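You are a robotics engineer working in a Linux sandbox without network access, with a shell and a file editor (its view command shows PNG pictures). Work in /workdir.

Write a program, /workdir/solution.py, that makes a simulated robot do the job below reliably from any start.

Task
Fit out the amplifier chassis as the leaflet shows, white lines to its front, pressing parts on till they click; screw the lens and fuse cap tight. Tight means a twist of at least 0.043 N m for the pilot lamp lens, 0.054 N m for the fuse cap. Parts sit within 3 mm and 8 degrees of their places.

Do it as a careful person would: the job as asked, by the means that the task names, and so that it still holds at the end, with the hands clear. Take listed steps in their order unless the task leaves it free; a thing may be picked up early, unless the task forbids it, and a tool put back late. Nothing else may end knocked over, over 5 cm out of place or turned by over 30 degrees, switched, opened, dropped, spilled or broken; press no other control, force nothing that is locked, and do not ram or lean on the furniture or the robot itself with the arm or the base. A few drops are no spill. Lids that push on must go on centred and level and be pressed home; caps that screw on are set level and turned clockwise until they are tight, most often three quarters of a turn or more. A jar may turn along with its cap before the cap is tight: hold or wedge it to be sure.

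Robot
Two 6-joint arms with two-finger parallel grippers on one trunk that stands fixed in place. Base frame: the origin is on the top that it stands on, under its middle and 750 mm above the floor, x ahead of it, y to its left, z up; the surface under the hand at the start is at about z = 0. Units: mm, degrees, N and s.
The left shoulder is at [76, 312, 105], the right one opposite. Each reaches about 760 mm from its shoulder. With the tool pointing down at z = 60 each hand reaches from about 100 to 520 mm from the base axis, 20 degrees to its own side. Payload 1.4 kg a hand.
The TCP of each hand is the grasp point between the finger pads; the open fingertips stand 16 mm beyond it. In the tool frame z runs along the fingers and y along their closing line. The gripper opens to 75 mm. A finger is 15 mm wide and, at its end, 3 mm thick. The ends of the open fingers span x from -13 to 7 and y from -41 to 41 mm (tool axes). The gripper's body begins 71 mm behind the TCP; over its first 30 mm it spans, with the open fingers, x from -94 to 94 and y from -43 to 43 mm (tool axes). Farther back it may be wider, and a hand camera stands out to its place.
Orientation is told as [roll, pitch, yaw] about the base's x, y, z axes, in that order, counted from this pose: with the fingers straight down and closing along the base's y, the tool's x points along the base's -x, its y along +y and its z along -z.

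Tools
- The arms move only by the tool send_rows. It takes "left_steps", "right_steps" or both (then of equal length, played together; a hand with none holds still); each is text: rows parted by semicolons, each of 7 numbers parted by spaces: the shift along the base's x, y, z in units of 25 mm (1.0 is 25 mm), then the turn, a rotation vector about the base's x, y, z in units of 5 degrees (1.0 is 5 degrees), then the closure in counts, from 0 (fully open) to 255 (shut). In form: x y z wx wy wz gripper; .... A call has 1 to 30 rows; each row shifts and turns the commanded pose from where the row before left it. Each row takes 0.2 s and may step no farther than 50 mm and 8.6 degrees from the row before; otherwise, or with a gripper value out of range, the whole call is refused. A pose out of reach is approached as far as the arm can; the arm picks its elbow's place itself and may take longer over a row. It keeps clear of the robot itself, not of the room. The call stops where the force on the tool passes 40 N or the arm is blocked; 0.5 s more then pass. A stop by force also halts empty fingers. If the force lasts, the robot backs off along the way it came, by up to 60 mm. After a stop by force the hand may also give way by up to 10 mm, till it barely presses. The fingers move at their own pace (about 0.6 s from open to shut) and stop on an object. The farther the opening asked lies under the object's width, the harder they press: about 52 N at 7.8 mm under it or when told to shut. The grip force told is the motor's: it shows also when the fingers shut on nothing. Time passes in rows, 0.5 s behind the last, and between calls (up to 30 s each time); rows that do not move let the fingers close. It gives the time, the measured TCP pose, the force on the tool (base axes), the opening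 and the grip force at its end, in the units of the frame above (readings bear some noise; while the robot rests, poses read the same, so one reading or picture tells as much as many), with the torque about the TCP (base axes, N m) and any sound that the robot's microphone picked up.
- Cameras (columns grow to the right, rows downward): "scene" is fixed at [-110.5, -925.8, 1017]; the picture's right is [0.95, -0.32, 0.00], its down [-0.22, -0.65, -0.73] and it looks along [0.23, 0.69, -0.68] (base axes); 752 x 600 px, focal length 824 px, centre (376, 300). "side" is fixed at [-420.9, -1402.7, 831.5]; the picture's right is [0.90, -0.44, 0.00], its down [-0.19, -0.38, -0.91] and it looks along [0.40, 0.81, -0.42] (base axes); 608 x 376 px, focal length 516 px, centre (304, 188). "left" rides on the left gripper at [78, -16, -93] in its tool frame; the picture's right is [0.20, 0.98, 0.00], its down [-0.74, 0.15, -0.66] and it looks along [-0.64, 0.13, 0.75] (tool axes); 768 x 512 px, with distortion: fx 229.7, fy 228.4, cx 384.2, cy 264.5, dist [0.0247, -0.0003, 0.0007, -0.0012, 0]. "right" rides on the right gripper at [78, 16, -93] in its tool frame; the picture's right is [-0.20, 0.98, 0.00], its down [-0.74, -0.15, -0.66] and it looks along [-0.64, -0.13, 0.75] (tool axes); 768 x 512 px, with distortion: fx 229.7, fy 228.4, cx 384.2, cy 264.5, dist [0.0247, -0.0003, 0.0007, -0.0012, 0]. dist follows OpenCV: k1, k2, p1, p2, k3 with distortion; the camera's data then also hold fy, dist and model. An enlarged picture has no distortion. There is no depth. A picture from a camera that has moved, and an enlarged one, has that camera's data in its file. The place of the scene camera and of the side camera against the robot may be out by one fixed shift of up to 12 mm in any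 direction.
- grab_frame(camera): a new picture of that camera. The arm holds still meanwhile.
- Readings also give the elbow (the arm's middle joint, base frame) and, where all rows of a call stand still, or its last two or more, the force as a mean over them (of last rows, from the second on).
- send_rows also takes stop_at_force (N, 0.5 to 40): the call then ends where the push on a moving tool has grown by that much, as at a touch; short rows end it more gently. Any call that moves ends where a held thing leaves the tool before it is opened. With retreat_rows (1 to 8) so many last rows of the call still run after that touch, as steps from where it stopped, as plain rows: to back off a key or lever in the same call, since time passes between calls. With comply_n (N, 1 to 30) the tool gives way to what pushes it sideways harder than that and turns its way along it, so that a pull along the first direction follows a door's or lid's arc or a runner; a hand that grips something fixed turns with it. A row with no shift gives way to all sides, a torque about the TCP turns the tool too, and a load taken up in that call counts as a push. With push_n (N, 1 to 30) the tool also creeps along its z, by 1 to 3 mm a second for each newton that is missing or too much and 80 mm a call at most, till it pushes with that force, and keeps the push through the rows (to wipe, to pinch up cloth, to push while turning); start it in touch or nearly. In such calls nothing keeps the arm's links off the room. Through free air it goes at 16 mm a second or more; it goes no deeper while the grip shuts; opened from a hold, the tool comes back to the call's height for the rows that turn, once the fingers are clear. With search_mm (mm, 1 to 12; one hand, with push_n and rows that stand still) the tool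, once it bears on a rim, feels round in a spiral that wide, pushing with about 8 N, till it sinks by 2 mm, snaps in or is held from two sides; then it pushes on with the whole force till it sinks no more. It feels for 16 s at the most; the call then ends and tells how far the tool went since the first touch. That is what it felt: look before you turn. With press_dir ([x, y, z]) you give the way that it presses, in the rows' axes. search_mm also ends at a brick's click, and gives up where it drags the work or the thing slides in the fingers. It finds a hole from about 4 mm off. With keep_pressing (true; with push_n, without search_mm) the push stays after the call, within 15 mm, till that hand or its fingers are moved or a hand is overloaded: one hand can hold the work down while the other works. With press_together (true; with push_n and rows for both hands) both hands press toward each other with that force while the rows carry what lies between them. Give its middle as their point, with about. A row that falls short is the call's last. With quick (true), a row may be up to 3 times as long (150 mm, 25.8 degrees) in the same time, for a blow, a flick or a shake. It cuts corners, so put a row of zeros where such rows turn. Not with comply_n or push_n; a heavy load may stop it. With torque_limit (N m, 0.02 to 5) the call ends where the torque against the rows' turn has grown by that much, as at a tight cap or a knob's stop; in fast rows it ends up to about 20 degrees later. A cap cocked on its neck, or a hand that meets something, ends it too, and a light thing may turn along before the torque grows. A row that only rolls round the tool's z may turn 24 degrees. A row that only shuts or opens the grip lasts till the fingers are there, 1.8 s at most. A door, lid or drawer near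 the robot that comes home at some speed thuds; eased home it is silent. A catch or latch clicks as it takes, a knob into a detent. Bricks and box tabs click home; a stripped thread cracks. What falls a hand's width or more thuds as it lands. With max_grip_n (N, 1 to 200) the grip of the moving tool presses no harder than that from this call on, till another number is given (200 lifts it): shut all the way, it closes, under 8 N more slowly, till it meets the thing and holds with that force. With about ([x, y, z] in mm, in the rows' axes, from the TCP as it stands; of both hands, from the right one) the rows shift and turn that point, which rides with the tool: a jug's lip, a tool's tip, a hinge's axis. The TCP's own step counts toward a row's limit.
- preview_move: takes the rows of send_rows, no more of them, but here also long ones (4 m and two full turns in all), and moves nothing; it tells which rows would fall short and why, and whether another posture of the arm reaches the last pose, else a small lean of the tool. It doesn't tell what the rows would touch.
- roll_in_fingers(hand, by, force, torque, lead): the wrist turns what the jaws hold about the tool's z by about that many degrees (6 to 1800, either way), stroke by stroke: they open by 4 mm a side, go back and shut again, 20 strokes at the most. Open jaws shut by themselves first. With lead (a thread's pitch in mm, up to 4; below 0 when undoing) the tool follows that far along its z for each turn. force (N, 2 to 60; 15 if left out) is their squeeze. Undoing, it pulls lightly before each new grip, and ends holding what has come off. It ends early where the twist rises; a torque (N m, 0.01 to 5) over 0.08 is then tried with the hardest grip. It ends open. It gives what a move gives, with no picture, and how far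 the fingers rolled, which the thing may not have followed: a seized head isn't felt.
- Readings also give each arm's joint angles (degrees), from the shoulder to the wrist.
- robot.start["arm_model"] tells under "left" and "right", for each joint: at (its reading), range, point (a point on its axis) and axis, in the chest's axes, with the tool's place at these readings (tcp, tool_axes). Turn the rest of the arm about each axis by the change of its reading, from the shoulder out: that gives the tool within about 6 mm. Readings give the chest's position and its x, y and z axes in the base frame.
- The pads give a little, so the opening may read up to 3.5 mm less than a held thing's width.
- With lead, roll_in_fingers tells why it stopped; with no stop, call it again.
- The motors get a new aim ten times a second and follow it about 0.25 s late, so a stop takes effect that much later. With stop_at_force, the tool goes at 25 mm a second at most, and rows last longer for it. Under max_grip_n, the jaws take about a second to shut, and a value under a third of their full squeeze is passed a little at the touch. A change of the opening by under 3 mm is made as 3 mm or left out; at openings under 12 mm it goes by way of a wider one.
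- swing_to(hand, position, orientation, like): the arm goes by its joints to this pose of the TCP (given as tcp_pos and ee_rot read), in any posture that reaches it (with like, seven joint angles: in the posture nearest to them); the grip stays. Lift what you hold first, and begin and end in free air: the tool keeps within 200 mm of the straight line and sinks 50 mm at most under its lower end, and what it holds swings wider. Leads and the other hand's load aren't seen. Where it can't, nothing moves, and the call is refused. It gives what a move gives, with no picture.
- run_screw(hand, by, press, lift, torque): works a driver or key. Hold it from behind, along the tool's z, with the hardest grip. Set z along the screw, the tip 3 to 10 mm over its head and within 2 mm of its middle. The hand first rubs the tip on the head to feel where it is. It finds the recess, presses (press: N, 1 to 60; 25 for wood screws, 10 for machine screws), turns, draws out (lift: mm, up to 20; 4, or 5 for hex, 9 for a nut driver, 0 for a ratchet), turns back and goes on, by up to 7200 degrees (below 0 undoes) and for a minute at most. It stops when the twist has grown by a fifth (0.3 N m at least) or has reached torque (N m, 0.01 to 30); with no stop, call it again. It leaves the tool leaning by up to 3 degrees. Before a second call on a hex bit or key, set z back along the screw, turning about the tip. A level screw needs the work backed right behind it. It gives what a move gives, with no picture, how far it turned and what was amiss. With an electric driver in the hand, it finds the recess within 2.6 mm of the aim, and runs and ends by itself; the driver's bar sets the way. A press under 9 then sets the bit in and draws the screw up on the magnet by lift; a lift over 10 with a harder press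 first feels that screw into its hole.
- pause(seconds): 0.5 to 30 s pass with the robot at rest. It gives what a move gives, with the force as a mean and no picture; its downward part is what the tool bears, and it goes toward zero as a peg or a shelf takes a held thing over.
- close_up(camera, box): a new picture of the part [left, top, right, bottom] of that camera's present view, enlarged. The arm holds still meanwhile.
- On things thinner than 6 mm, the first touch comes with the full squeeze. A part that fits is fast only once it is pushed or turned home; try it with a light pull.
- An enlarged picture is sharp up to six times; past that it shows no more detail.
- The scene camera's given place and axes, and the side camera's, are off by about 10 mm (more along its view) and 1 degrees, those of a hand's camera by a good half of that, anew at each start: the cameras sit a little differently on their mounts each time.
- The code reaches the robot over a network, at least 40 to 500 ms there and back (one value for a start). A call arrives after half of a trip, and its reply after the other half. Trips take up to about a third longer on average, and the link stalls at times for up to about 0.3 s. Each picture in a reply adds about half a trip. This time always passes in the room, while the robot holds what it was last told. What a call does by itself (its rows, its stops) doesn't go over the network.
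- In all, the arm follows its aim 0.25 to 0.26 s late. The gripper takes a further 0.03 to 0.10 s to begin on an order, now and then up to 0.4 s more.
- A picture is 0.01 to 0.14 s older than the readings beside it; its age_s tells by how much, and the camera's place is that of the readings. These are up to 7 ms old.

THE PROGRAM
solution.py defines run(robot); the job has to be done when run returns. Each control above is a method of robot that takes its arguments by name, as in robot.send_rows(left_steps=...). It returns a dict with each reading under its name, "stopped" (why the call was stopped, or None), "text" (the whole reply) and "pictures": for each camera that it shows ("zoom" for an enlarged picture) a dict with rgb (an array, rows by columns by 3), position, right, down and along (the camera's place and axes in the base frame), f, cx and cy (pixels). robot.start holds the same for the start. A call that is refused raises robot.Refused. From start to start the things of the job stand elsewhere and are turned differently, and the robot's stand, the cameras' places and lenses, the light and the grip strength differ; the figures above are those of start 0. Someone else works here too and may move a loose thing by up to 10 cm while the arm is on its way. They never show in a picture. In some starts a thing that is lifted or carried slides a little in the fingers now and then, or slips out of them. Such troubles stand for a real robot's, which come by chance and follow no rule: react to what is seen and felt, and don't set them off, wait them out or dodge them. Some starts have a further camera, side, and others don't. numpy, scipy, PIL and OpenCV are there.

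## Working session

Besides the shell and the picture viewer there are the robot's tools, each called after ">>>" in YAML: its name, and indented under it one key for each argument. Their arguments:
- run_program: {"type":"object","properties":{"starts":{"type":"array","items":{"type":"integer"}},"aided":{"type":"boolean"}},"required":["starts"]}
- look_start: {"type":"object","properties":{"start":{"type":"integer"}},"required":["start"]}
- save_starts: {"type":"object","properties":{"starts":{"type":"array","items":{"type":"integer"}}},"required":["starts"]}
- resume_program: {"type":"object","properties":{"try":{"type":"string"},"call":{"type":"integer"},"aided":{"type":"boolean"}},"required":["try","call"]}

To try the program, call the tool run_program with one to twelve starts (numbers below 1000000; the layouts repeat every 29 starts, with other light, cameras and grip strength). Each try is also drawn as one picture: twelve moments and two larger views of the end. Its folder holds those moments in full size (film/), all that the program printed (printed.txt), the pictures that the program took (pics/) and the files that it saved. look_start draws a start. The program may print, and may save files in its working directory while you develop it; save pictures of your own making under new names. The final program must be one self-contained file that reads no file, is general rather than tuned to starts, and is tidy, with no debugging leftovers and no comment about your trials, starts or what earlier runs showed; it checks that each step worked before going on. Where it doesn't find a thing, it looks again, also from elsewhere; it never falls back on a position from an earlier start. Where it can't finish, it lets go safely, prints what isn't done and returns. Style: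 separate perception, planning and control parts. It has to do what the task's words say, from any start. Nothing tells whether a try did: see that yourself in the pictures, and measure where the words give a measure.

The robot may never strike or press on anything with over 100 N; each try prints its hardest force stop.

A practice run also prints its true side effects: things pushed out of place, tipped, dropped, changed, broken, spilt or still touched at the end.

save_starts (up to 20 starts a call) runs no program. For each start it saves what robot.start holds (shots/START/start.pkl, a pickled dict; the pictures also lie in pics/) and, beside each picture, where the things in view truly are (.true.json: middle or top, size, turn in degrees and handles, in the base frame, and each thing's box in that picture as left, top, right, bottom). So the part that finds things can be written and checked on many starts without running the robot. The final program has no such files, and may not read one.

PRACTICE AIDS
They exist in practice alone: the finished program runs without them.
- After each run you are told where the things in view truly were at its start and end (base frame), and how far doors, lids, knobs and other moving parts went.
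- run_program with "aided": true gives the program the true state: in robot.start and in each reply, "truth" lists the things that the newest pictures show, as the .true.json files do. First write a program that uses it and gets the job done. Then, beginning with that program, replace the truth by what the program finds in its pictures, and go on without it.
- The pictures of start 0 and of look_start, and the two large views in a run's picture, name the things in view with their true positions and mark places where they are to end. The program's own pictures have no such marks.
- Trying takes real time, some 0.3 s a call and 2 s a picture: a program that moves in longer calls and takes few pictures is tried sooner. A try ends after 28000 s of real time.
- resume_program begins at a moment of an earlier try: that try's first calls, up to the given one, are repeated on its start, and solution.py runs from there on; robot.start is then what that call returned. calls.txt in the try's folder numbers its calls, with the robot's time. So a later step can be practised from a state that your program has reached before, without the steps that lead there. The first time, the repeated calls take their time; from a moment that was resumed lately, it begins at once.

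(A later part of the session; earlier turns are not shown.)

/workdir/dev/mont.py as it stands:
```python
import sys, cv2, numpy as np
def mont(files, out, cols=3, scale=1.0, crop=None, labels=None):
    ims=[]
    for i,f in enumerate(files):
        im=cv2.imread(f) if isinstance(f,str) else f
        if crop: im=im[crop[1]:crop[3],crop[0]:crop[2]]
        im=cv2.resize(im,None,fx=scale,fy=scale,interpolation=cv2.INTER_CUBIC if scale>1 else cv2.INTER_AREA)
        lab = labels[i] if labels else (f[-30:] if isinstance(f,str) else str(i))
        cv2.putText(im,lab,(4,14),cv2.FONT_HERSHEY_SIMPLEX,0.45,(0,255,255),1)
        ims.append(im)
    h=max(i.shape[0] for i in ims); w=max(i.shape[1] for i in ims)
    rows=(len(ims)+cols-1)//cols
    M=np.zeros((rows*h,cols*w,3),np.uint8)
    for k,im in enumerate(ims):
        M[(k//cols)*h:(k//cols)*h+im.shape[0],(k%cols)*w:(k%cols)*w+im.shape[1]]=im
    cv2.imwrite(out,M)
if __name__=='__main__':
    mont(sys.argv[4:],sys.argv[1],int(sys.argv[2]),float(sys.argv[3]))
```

View /workdir/v/m1.png

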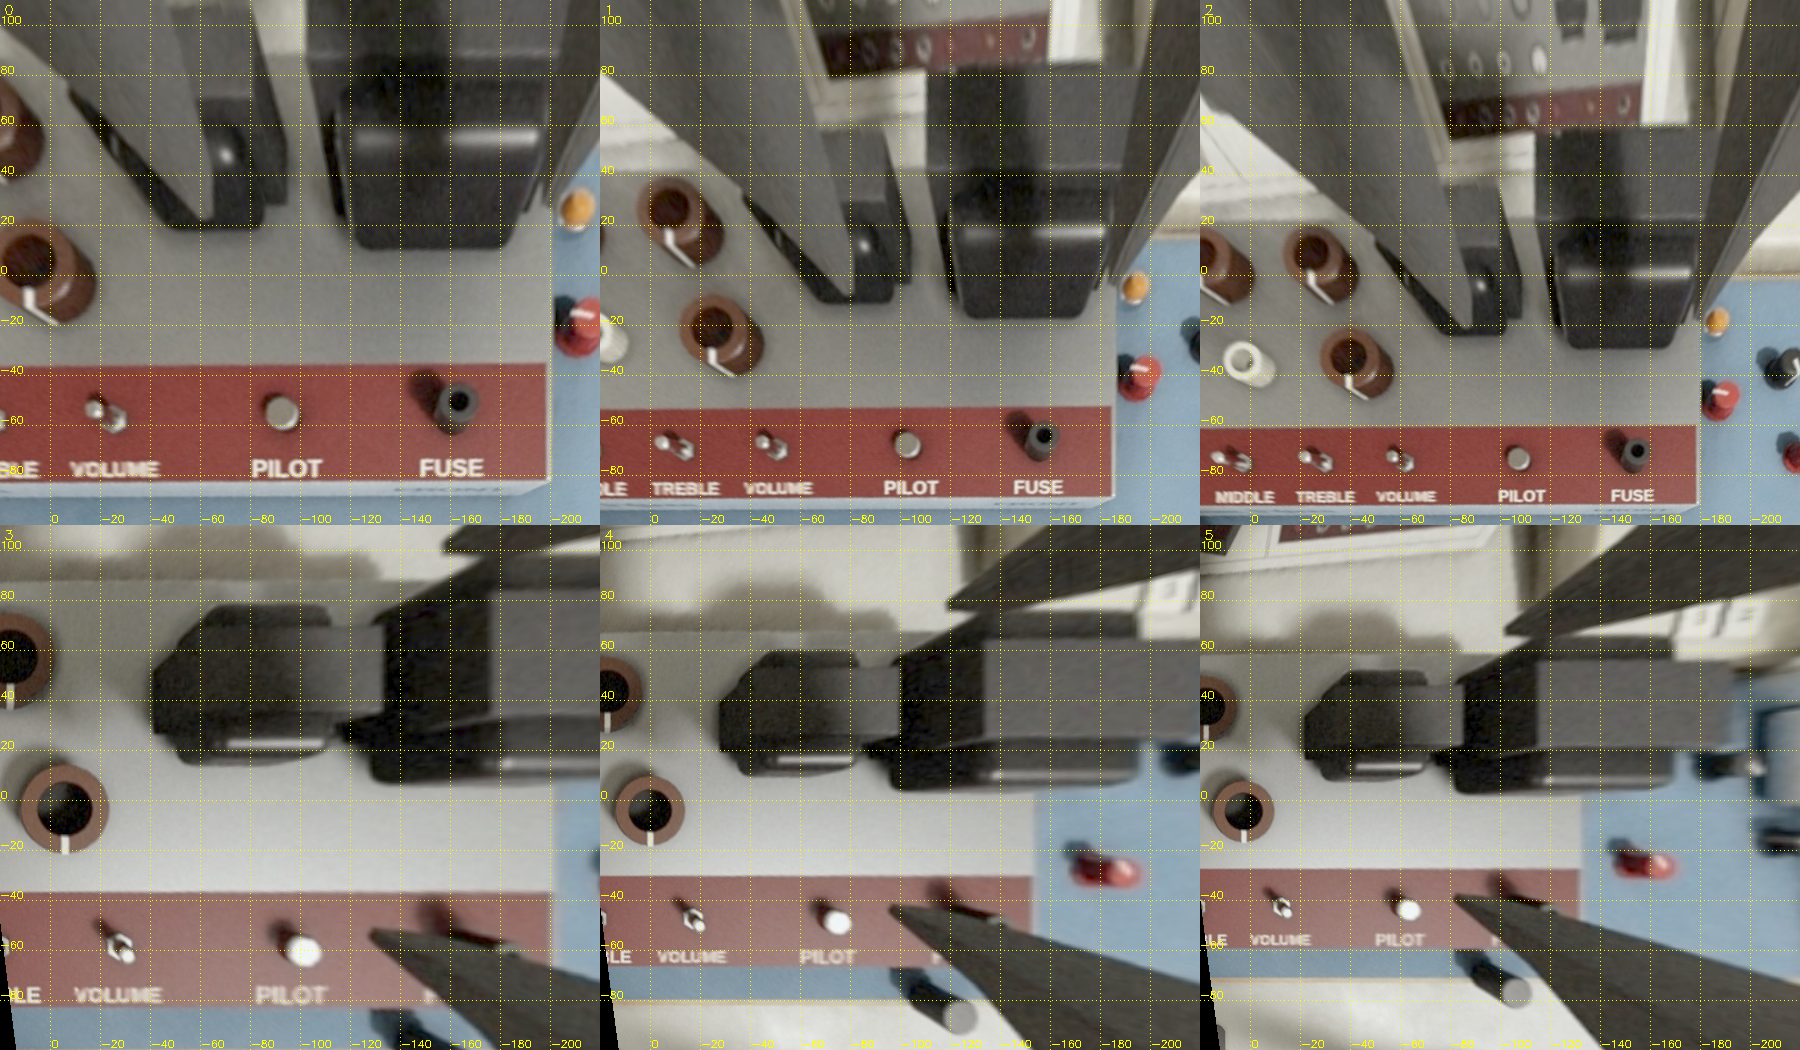

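```bash
cd /workdir; ls; ls src exp dev runs; wc -l src/* exp/* dev/*.py
```

```text
dev
exp
pics
runs
shots
solution.py
src
start0
v
dev:
ba.py
ba0.pkl
ba1.pkl
ba2.py
cal.pkl
lib.py
mont.py
t1.py
t2.py
t3.py
t4.py
t5.py
t6.py
t7.py
t8.py
t9.py
v8.pkl

exp:
base0.py
e1.py
e2.py
e3.py

runs:
003_start0
004_start6
005_start0
006_start0
006_start18
006_start6
006_start7
007_start0
007_start10
007_start22
007_start6
008_start6

src:
a_geometry.py
b_view.py
  176 src/a_geometry.py
   60 src/b_view.py
   57 exp/base0.py
   22 exp/e1.py
   44 exp/e2.py
   31 exp/e3.py
   93 dev/ba.py
   40 dev/ba2.py
   25 dev/lib.py
   18 dev/mont.py
   18 dev/t1.py
   22 dev/t2.py
    8 dev/t3.py
    8 dev/t4.py
   14 dev/t5.py
   33 dev/t6.py
   12 dev/t7.py
   19 dev/t8.py
   35 dev/t9.py
  735 total
```

```bash
cd /workdir; cat src/a_geometry.py src/b_view.py exp/base0.py
```

```text
import math

import cv2
import numpy as np
from scipy import ndimage
from scipy.optimize import least_squares
from scipy.spatial.transform import Rotation

# ======================================================================================
# Geometry. Lengths are in mm, angles in degrees; a pose is a 4 x 4 matrix.
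# ======================================================================================

EX, EY, EZ = np.eye(3)
TOOL_DOWN = np.diag([-1.0, 1.0, -1.0])


def vec(*values):
    return np.array(values, float)


def unit(v):
    v = np.asarray(v, float)
    return v / (np.linalg.norm(v, axis=-1, keepdims=True) + 1e-12)


def norm(v):
    return float(np.linalg.norm(v))


def wrap(angle):
    return (angle + 180.0) % 360.0 - 180.0


def heading(v):
    return math.degrees(math.atan2(v[1], v[0]))


def level(angle):
    """The horizontal unit vector with this heading."""
    return vec(math.cos(math.radians(angle)), math.sin(math.radians(angle)), 0.0)


def angle_between(a, b):
    return math.degrees(math.acos(np.clip(unit(a) @ unit(b), -1.0, 1.0)))


def rot(rotation_vector):
    return cv2.Rodrigues(np.radians(np.asarray(rotation_vector, float)))[0]


def rotvec(R):
    return Rotation.from_matrix(R[:3, :3]).as_rotvec(degrees=True)


def align(a, b):
    """The smallest rotation that takes direction a to direction b."""
    axis = np.cross(unit(a), unit(b))
    return rot(unit(axis) * angle_between(a, b))


def pose(R=np.eye(3), p=(0.0, 0.0, 0.0)):
    T = np.eye(4)
    T[:3, :3], T[:3, 3] = R, p
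    return T


def inv(T):
    return pose(T[:3, :3].T, -T[:3, :3].T @ T[:3, 3])


def apply(T, points):
    return np.asarray(points, float) @ T[:3, :3].T + T[:3, 3]


def shifted(T, shift):
    return pose(T[:3, :3], T[:3, 3] + shift)


def turned(T, rotation_vector, about):
    R = rot(rotation_vector)
    return pose(R @ T[:3, :3], about + R @ (T[:3, 3] - about))


def blend(A, B, share):
    R = rot(share * rotvec(B[:3, :3] @ A[:3, :3].T)) @ A[:3, :3]
    return pose(R, A[:3, 3] + share * (B[:3, 3] - A[:3, 3]))


def pose_gap(A, B):
    """The distance and the angle between two poses."""
    return norm(A[:3, 3] - B[:3, 3]), norm(rotvec(A[:3, :3] @ B[:3, :3].T))


def frame_on_axis(axis, front=EX):
    """A rotation whose z is the axis and whose x lies toward front."""
    z = unit(axis)
    if abs(z @ unit(front)) > 0.99:
        front = EY if abs(z[1]) < 0.9 else EZ
    y = unit(np.cross(z, front))
    return np.column_stack([np.cross(y, z), y, z])


# ======================================================================================
# Arm kinematics. The joints are swing, shoulder, elbow, wrist pitch, wrist yaw and roll,
# all with the right arm's signs and with the wrist yaw counted from straight.
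# ======================================================================================


class Kinematics:
    SHOULDER_OUT = 20.0
    UPPER_ARM = 264.0
    FOREARM = 252.24
    FOREARM_BEND = 13.76
    WRIST = 74.0
    HAND = vec(44.0, 0.0, 166.3)

    def __init__(self, model, chest):
        self.sign = model["axis"][0][2]
        self.base = vec(*model["point"][0][:2], 0.0) + vec(0.0, 0.0, chest[2])
        ends = np.array([self.from_reading([r[k] for r in model["range"]]) for k in (0, 1)])
        self.low, self.high = ends.min(0), ends.max(0)

    def from_reading(self, a):
        s = self.sign
        return vec(s * a[0], a[1], a[3], a[4], s * (a[5] - 90.0), s * a[6])

    def chain(self, q):
        """The shoulder, elbow, wrist and hand root as points, and the tool's pose."""
        out = level(q[0])
        side = np.cross(EZ, out)

        def way(pitch):
            return out * math.sin(math.radians(pitch)) + EZ * math.cos(math.radians(pitch))

        shoulder = self.base + self.SHOULDER_OUT * out
        elbow = shoulder + self.UPPER_ARM * way(q[1])
        wrist = elbow + self.FOREARM * way(q[1] + q[2] - self.FOREARM_BEND)
        z = way(q[1] + q[2] + q[3])
        root = wrist + self.WRIST * z
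        R = np.column_stack([np.cross(side, z), side, z]) @ rot(EX * q[4]) @ rot(EZ * q[5])
        return np.array([shoulder, elbow, wrist, root]), pose(R, root + R @ self.HAND)

    def forward(self, q):
        return self.chain(q)[1]

    def inverse(self, T):
        """The joints for a tool pose, whatever their limits; None out of reach."""
        R = T[:3, :3]
        root = T[:3, 3] - R @ self.HAND - self.base
        swing = heading(root)
        out = level(swing)
        side = vec(-out[1], out[0], 0.0)
        z = R[:, 2]
        yaw = -math.degrees(math.asin(max(-1.0, min(1.0, z @ side))))
        pitch = math.atan2(z @ out, z[2]) % (2 * math.pi)
        r = root @ out - self.WRIST * math.sin(pitch) - self.SHOULDER_OUT
        h = root[2] - self.WRIST * math.cos(pitch)
        a, b = self.UPPER_ARM, self.FOREARM
        c = (r * r + h * h - a * a - b * b) / (2 * a * b)
        if abs(c) > 0.995:
            return None
        bend = math.acos(c)
        shoulder = math.degrees(math.atan2(r, h) - math.atan2(b * math.sin(bend), a + b * c))
        elbow = math.degrees(bend) + self.FOREARM_BEND
        x = out * math.cos(pitch) - EZ * math.sin(pitch)
        roll = math.degrees(math.atan2(-x @ R[:, 1], x @ R[:, 0]))
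        return vec(swing, shoulder, elbow, math.degrees(pitch) - shoulder - elbow, yaw, roll)

    def margin(self, q):
        """How far the joints stay from their limits."""
        return -99.0 if q is None else float(min((q - self.low).min(), (self.high - q).min()))


def pose_from_reading(position, roll_pitch_yaw):
    R = Rotation.from_euler("xyz", roll_pitch_yaw, degrees=True).as_matrix()
    return pose(R @ TOOL_DOWN, position)


# ======================================================================================
# Perception: pictures
# ======================================================================================


class View:
    """A picture with its lens and the pose T of its camera."""

    def __init__(self, picture, T=None):
        self.rgb = np.ascontiguousarray(picture["rgb"]).astype(np.float32)
        self.height, self.width = self.rgb.shape[:2]
        self.f = vec(picture["f"], picture.get("fy", picture["f"]))
        self.centre = vec(picture["cx"], picture["cy"])
        self.dist = np.asarray(picture.get("dist", np.zeros(5)), float)
        axes = np.column_stack([picture["right"], picture["down"], picture["along"]])
        self.T = pose(Rotation.from_matrix(axes).as_matrix(), picture["position"]) if T is None else T

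    @property
    def eye(self):
        return self.T[:3, 3]

    def _distort(self, n):
        if not self.dist.any():
            return n
        k1, k2, p1, p2 = self.dist[:4]
        x, y = n[..., 0], n[..., 1]
        r2 = np.minimum(x * x + y * y, 9.0)
        radial = 1 + k1 * r2 + k2 * r2 * r2
        return np.stack([x * radial + 2 * p1 * x * y + p2 * (r2 + 2 * x * x),
                         y * radial + 2 * p2 * x * y + p1 * (r2 + 2 * y * y)], -1)

    def project(self, points, T=None):
        T = self.T if T is None else T
        c = (np.asarray(points, float) - T[:3, 3]) @ T[:3, :3]
        return self._distort(c[..., :2] / np.maximum(c[..., 2:], 1e-3)) * self.f + self.centre

    def rays(self, pixels):
        wanted = (np.asarray(pixels, float) - self.centre) / self.f
        n = wanted.copy()
        for _ in range(6):
            n += wanted - self._distort(n)
        return unit(np.concatenate([n, np.ones_like(n[..., :1])], -1)) @ self.T[:3, :3].T

    def on_plane(self, pixels, z):
        d = self.rays(pixels)
        return self.eye + d * ((z - self.eye[2]) / np.minimum(d[..., 2:], -1e-3))

    def inside(self, pixels, border=2):
        x, y = pixels[..., 0], pixels[..., 1]
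        return (x > border) & (y > border) & (x < self.width - 1 - border) & (y < self.height - 1 - border)

    def sample(self, pixels, image=None):
        image = self.rgb if image is None else image
        flat = np.clip(np.asarray(pixels).reshape(-1, 2), -9999, 9999).astype(np.float32) - 0.5
        rows = -(-len(flat) // 4096)
        grid = np.resize(flat, (rows, 4096, 2)) if rows > 1 else flat[None]
        got = cv2.remap(image, grid, None, cv2.INTER_LINEAR, borderMode=cv2.BORDER_REPLICATE)
        return got.reshape((-1,) + image.shape[2:])[:len(flat)].reshape(pixels.shape[:-1] + image.shape[2:])

import pickle, time
np.set_printoptions(precision=1,suppress=True,linewidth=170)
LOG=[]
class A0:
    def __init__(s,robot,name):
        s.robot=robot; s.name=name; s.K=Kinematics(robot.start['arm_model'][name],robot.start['chest position']); s.grip=0; s.take(robot.start)
    def take(s,r):
        n=s.name
        s.r=r; s.T=pose_from_reading(r[n+'_tcp_pos'],r[n+'_ee_rot']); s.q=s.K.from_reading(r[n+'_joint angles'])
        s.F=np.array(r[n+'_force']); s.M=np.array(r[n+'_moment']); s.gap=r[n+'_finger_gap']
    def rows(s,poses,step=40,turn=8,start=None):
        out=[]; A=s.T if start is None else start
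        for B in poses:
            d,a=pose_gap(A,B); n=max(1,math.ceil(max(d/step,a/turn)))
            dp=(B[:3,3]-A[:3,3])/n/25; w=rotvec(B[:3,:3]@A[:3,:3].T)/n/5
            out+=[' '.join(f'{v:.4f}' for v in (*dp,*w))+f' {s.grip}']*n
            A=B
        return out
    def send(s,rows,**kw):
        for i in range(0,len(rows),30):
            r=s.robot.send_rows(**{s.name+'_steps':'; '.join(rows[i:i+30])},**kw); s.take(r)
            if r['stopped']: print('STOP',r['stopped']); break
        return r
    def line(s,*poses,step=40,turn=8,**kw):
        return s.send(s.rows(poses,step,turn),**kw)
    def joints(s,T):
        q1=s.K.inverse(T); q0=s.K.inverse(s.T)
        assert s.K.margin(q1)>0,(q1,T)
        P=[s.K.forward(q0+(q1-q0)*t) for t in np.linspace(0,1,61)]
        keep=[];A=s.T
        for i in range(1,61):
            if i==60 or (lambda g:g[0]>45 or g[1]>8.2)(pose_gap(A,P[i+1])): keep.append(P[i]); A=P[i]
        return s.line(*keep,step=49,turn=8.5)
    def settle(s,T,n=3,tol=0.7):
        for i in range(n):
            d,a=pose_gap(s.T,T)
            if d<tol and a<0.5: break
            s.line(T)
    def fingers(s,g,**kw):
        s.grip=g; return s.send([f'0 0 0 0 0 0 {g}'],**kw)
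    def show(s,tag):
        print(tag,f"t={s.r['t']}",s.T[:3,3],s.r[s.name+'_ee_rot'],'F',s.F,np.round(s.M*100),'gap',s.gap,s.r[s.name+'_gripper_force'],s.r['stopped'] or '', s.r.get('sound',''))
    def pic(s,box=None,cam=None,tag=''):
        cam=cam or s.name
        r=s.robot.grab_frame(camera=cam) if box is None else s.robot.close_up(camera=cam,box=[int(b) for b in box])
        p=dict(list(r['pictures'].values())[0]); 
        LOG.append(dict(p,cam=cam,arm=s.name,T=s.T.copy(),q=s.q.copy(),gap=s.gap,tag=tag,box=box,truth=r.get('truth')))
        cv2.imwrite(f'p{len(LOG)-1:03d}.jpg',p['rgb'][...,::-1],[cv2.IMWRITE_JPEG_QUALITY,97]); LOG[-1].pop('rgb')
        return p
def tool(p,yaw=0,tilt=(0,0)):
    return pose(rot(vec(tilt[0],tilt[1],0))@rot(EZ*yaw)@TOOL_DOWN,p)
def save():
    pickle.dump(LOG,open('log.pkl','wb'))
import builtins
_out=open('log.txt','w')
def print(*a,**k): builtins.print(*a,file=_out,flush=True,**k)
```

```bash
cd /workdir; cat dev/lib.py dev/ba.py dev/t6.py
```

```text
import pickle,sys,glob,json,os,time
for _f in sorted(glob.glob('/workdir/src/*.py')): exec(compile(open(_f).read(),_f,'exec'))
sys.path.insert(0,'/workdir/dev')
from mont import mont
np.set_printoptions(precision=2,suppress=True,linewidth=170)
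def loadlog(d):
    L=pickle.load(open(d+'/log.pkl','rb'))
    return L
def getview(d,i,L=None):
    L=L or loadlog(d); p=dict(L[i]); p['rgb']=cv2.imread(f'{d}/p{i:03d}.jpg')[...,::-1]; v=View(p); v.meta=L[i]; return v
def picview(d,name):
    p=json.load(open(f'{d}/pics/{name}.json')); p['rgb']=cv2.imread(f'{d}/pics/{name}.png')[...,::-1]; return View(p)
def rectify(v,z,x0,x1,y0,y1,s=2,grid=50):
    X,Y=np.meshgrid(np.arange(x1,x0,-1/s),np.arange(y1,y0,-1/s),indexing='ij')
    px=v.project(np.stack([X,Y,np.full_like(X,z)],-1)); im=v.sample(px); im[~v.inside(px,0)]=0
    im=np.ascontiguousarray(im[...,::-1]).astype(np.uint8)
    if grid:
        for x in range(-1000,1000,grid):
            if x0<x<x1: r=int((x1-x)*s); im[r,::4]=(0,255,255); cv2.putText(im,str(x),(0,r-2),0,0.35,(0,255,255))
            if y0<x<y1: c=int((y1-x)*s); im[::4,c]=(0,255,255); cv2.putText(im,str(x),(c+1,im.shape[0]-3),0,0.35,(0,255,255))
    return im
def bgr(v): return np.ascontiguousarray(v.rgb[...,::-1]).astype(np.uint8)
def dots(im,px,c=(0,255,0),s=1):
    for p in np.asarray(px).reshape(-1,2):
        if np.all(np.abs(p)<5000): cv2.circle(im,(int((p[0]*s-0.5)*8),int((p[1]*s-0.5)*8)),6,c,-1,cv2.LINE_AA,3)
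exec(open('/workdir/dev/lib.py').read())
from scipy.sparse import lil_matrix
PAR=dict(top=59., hx=85., hy=200., sx0=-83., sx1=-38., sy=198.,
 oz=73., oR=16.5, orr=10.5, o1x=51.,o1y=142.,o2x=51.,o2y=78.,o3x=51.,o3y=14.,o4x=-6.,o4y=-4.,
 nz=67., nR=10.7, nr=6.5, n1x=-4.,n1y=166.,n2x=-4.,n2y=113.,n3x=-4.,n3y=61.,
 rz=23., rr=10.5, r1x=73.,r1y=250.,rd=58., qz=18., qr=7, q1x=12., q1y=251., qd=50.,
 rx0=52.,rx1=94.,ry0=227.,ry1=447.,qx0=-4.,qx1=28.,qy0=231.,qy1=371.,
 mz=9., mx0=-127., mx1=92., my0=-455., my1=450.)
LUM=vec(1,1,1)/3**.5; RED=unit(vec(0.6,-1,-1)); WOOD=unit(vec(1,0.3,-0.8))
def circ(c,r,n):
    a=np.linspace(0,2*np.pi,n,endpoint=False); u=np.stack([np.cos(a),np.sin(a),0*a],1); return vec(*c)+r*u,u
def seg(a,b,n,out):
    return np.linspace(vec(*a),vec(*b),n+2)[1:-1],np.tile(vec(*out),(n,1))
def model(p):
    E=[]
    def add(name,g,c): E.append((name,g[0],g[1],np.tile(c,(len(g[0]),1))))
    for i in (1,2,3,4):
        c=(p[f'o{i}x'],p[f'o{i}y'],p['oz']); add(f'oi',circ(c,p['orr'],24),unit(vec(1,0.6,0.5))); add('oo',circ(c,p['oR'],24),unit(vec(0,1,1)))
    for i in (1,2,3):
        c=(p[f'n{i}x'],p[f'n{i}y'],p['nz']); add('ni',circ(c,p['nr'],20),LUM); add('no',circ(c,p['nR'],20),-LUM)
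    for i in range(4): add('rh',circ((p['r1x'],p['r1y']+i*p['rd'],p['rz']),p['rr'],20),LUM)
    for i in range(3): add('qh',circ((p['q1x'],p['q1y']+i*p['qd'],p['qz']),p['qr'],16),LUM)
    z=p['top']
    add('s1',seg((p['sx1'],-198,z),(p['sx1'],198,z),60,(1,0,0)),-RED)
    add('s0',seg((p['sx0'],-198,z),(p['sx0'],198,z),60,(-1,0,0)),-RED)
    for s in (1,-1):
        add('sy',seg((-83,s*p['sy'],z),(-38,s*p['sy'],z),12,(0,s,0)),-RED)
        add('hy',seg((-83,s*p['hy'],z),(83,s*p['hy'],z),24,(0,s,0)),-LUM)
    add('hx',seg((p['hx'],-20,z),(p['hx'],198,z),30,(1,0,0)),LUM)
    for k in 'rq':
        z=p[k+'z']
        for e,s in (('0',-1),('1',1)):
            add(k+'x',seg((p[k+'x'+e],p[k+'y0'],z),(p[k+'x'+e],p[k+'y1'],z),24,(s,0,0)),-unit(vec(1,0.7,0.3)))
            add(k+'y',seg((p[k+'x0'],p[k+'y'+e],z),(p[k+'x1'],p[k+'y'+e],z),8,(0,s,0)),-unit(vec(1,0.7,0.3)))
    z=p['mz']
    for e,s in (('0',-1),('1',1)):
        add('mx',seg((p['mx'+e],p['my0'],z),(p['mx'+e],p['my1'],z),100,(s,0,0)),WOOD)
        add('my',seg((p['mx0'],p['my'+e],z),(p['mx1'],p['my'+e],z),30,(0,s,0)),WOOD)
    return np.concatenate([[e[0]]*len(e[1]) for e in E]),*[np.concatenate([e[k] for e in E]) for k in (1,2,3)]
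def normals2d(v,P,N,T=None):
    t=np.cross(N,EZ); a=v.project(P,T); b=unit(v.project(P+0.1*t,T)-a); n=np.stack([b[:,1],-b[:,0]],1)
    n*=np.sign(np.sum(n*(v.project(P+0.1*N,T)-a),1))[:,None]; return a,n
def logim(v,s=0.7): return cv2.GaussianBlur(np.log(v.rgb+12),(0,0),s)
def search(v,a,n,C,reach,im):
    s=np.arange(-reach-1,reach+1.01,0.5); prof=np.einsum('nkc,nc->nk',v.sample(a[:,None]+s[None,:,None]*n[:,None],im),C)
    g=prof[:,2:]-prof[:,:-2]; s=s[1:-1]; k=np.argmax((g*np.exp(-0.5*(s/reach)**2))[:,1:-1],1)+1; i=np.arange(len(a))
    y0,y1,y2=g[i,k-1],g[i,k],g[i,k+1]; d=np.clip(0.5*(y0-y2)/np.minimum(y0-2*y1+y2,-1e-6),-1,1)
    return s[k]+0.5*d,y1*(y1>=y0)*(y1>=y2)
def nudge(T,x): return pose(T[:3,:3]@rot(x[3:]),T[:3,3]+x[:3])
def visible(v,P):
    a=v.project(P); c=(P-v.eye)@v.T[:3,:3]; ok=v.inside(a,4)&(c[:,2]>30)
    if v.meta['cam'] in('left','right'): ok&=(c[:,1]/c[:,2]<-0.2)
    d=v.eye-P; ok&=d[:,2]/np.linalg.norm(d,axis=1)>0.45
    # hidden by chassis
    for z in (20,30,40,50,58):
        Q=P+d*((z-P[:,2])/d[:,2])[:,None]; ok&=~((P[:,2]<z)&(abs(Q[:,0])<87)&(abs(Q[:,1])<202))
    ok&=~((P[:,2]<50)&(abs(P[:,0])<87)&(abs(P[:,1])<202))
    return ok
def coarse(v,M,span=8):
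    nm,P,N,C=M; ok=visible(v,P)&np.isin(nm,['oi','oo','ni','no','s1','s0','sy','rh','qh','mx','my']); P,N,C=P[ok],N[ok],C[ok]
    if len(P)<40: return 0
    im=logim(v,2.0); gx=cv2.Sobel(im,-1,1,0)/8; gy=cv2.Sobel(im,-1,0,1)/8
    a,n=normals2d(v,P,N); rng=np.random.default_rng(0); best=(-1,None); T0=v.T
    def sc(xs):
        px=np.stack([v.project(P,nudge(T0,x)) for x in xs]); g=v.sample(px,gx)*n[None,:,:1]+v.sample(px,gy)*n[None,:,1:]
        return (np.tanh(np.sum(g*C,-1)/0.08)*v.inside(px)).mean(1)
    sig=vec(8,8,6,3.5,3.5,3.5); xs=rng.normal(size=(3000,6))*sig
    for it in range(7):
        s=sc(xs); top=xs[np.argsort(-s)[:25]]; sig=sig*0.6; xs=np.concatenate([top,top[rng.integers(0,25,600)]+rng.normal(size=(600,6))*sig])
    v.T=nudge(T0,top[0]); return s.max()
def refine(v,M,reaches=(6,4,3,2)):
    nm,P,N,C=M; im=logim(v)
    for r in reaches:
        ok=np.where(visible(v,P))[0]; a,n=normals2d(v,P[ok],N[ok]); s,w=search(v,a,n,C[ok],r*max(1,v.f[0]/350),im); g=w>0.06
        if g.sum()<30: return None
        ok,n,m=ok[g],n[g],(a+s[:,None]*n)[g]; T0=v.T
        f=lambda x:np.r_[np.sum((v.project(P[ok],nudge(T0,x))-m)*n,1),x/vec(20,20,20,8,8,8)]
        o=least_squares(f,np.zeros(6),loss='cauchy',f_scale=r/5); v.T=nudge(T0,o.x)
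    return ok,m,n,o.fun[:-6]
if __name__=='__main__':
    views=[]; M=model(PAR)
    for d,fy in (('runs/006_start0',347),('runs/006_start6',447),('runs/006_start7',297),('runs/006_start18',397)):
        L=loadlog(d); B=pose(np.eye(3),(259,fy-247,0))
        for i in list(range(0,33,3))+list(range(38,62,3)):
            v=getview(d,i,L); v.read=inv(B)@v.T; v.T=v.read; s=coarse(v,M); r=refine(v,M)
            if r is None: continue
            print(d[-7:],i,f'{s:.2f}',len(r[0]),np.mean(abs(r[3])<0.7).round(2),(v.T-v.read)[:3,3],rotvec(v.T[:3,:3]@v.read[:3,:3].T))
            views.append((d,i,v.T,v.read,s))
    pickle.dump(views,open('dev/ba0.pkl','wb'))
    ims=[]
    for d,i,T,_,s in [views[k] for k in (1,3,5,7,13,16)]:
        v=getview(d,i); v.T=T; im=bgr(v); dots(im,v.project(M[1][visible(v,M[1])])); ims.append(im[:300])
    mont(ims,'v/m1.png',2)
exec(open('/workdir/dev/lib.py').read())
C=pickle.load(open('dev/cal.pkl','rb'))
st=pickle.load(open('shots/0/start.pkl','rb')); K=Kinematics(st['arm_model']['left'],[0,0,105])
def nudge(T,x): return pose(T[:3,:3]@rot(x[3:]),T[:3,3]+x[:3])
def torques(q):
    (s,e,w,r),T=K.chain(q); side=np.cross(EZ,level(q[0])); g=apply(T,vec(-35,0,-95))
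    m=[(1.4,(s+e)/2,1),(1.0,(e+w)/2,2),(0.45,(w+r)/2,3),(1.1,g,5)]
    ax=[EZ,side,side,side,np.cross(side,unit(r-w)),T[:3,2]]; o=[s,s,e,w,r,r]
    return vec(*[sum(np.cross(p-o[j],-EZ*9.81e-3*k)@ax[j] for k,p,n in m if n>=j) for j in range(6)])
def fk(q,dl):
    K2=K.__class__.__new__(K.__class__); K2.__dict__.update(K.__dict__); K2.UPPER_ARM=264+dl[0]; K2.FOREARM=252.24+dl[1]; K2.WRIST=74+dl[2]
    return K2.forward(q)
for d in sorted({c['d'] for c in C}):
    D=[c for c in C if c['d']==d and c['n']>90 and c['frac']>0.8]
    prev={c['i']:c['q'] for c in C if c['d']==d}
    for c in D:
        c['qq']=K.inverse(c['B']@c['Tr']); c['tau']=torques(c['qq']); c['mount']=inv(c['Tr'])@c['read']
        c['L']=np.linalg.cholesky(np.linalg.inv(np.linalg.inv(c['H'])+np.diag([.3,.3,.3,.08,.08,.08])**2)).T
        c['dir']=np.tanh((c['q']-prev.get(c['i']-1,c['q']))/0.5) if c['tag']=='r' else -int(c['tag'][1:])*vec(1,-1,-1,1,1,1)
    M0=D[0]['mount']
    for name,use in (('off','ob'),('off+mount','obm'),('+sag','obms'),('+back','obmsk'),('+len','obmskl'),('+gain','obmskg'),('+baserot','obmskr')):
        sig=np.r_[[3]*6,[10,10,3],np.array([1,1,1.])*(1 if 'r' in use else 1e-3),np.array([4,4,4,.7,.7,.7])*(1 if 'm' in use else 1e-3),[.5 if 's' in use else 1e-4]*6,[.3 if 'k' in use else 1e-4]*6,[2 if 'l' in use else 1e-3]*3,[0.02 if 'g' in use else 1e-5]*6]
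        def err(x):
            x=x*sig; Bm=pose(rot(x[9:12]),x[6:9]); Mm=M0@pose(rot(x[15:18]),x[12:15]); E=[]
            for c in D:
                T=Bm@inv(c['B'])@fk(c['qq']*(1+x[33:39])+x[:6]+x[18:24]*c['tau']-x[24:30]*c['dir'],x[30:33])@Mm
                E.append(np.r_[T[:3,3]-c['T'][:3,3],rotvec(c['T'][:3,:3].T@T[:3,:3])])
            return np.array(E)
        o=least_squares(lambda x:np.r_[np.concatenate([c['L']@e for c,e in zip(D,err(x))]),x],np.zeros(len(sig)),loss='soft_l1',f_scale=2,max_nfev=15)
        E=err(o.x); x=o.x*sig
        tip=np.array([e[:3]+c['T'][:3,:3]@np.cross(np.radians(e[3:]),vec(0,0,135)) for c,e in zip(D,E)])
        print(d[-7:],len(D),name,round(o.cost),'med',np.median(abs(E),0),'tip',np.median(abs(tip),0),np.percentile(np.linalg.norm(tip,axis=1),90).round(2))
        if name=='+back': print('   off',x[:6],'base',x[6:9],'mount',x[12:18],'\n   sag',x[18:24],'back',x[24:30], 'M0',M0[:3,3])
```

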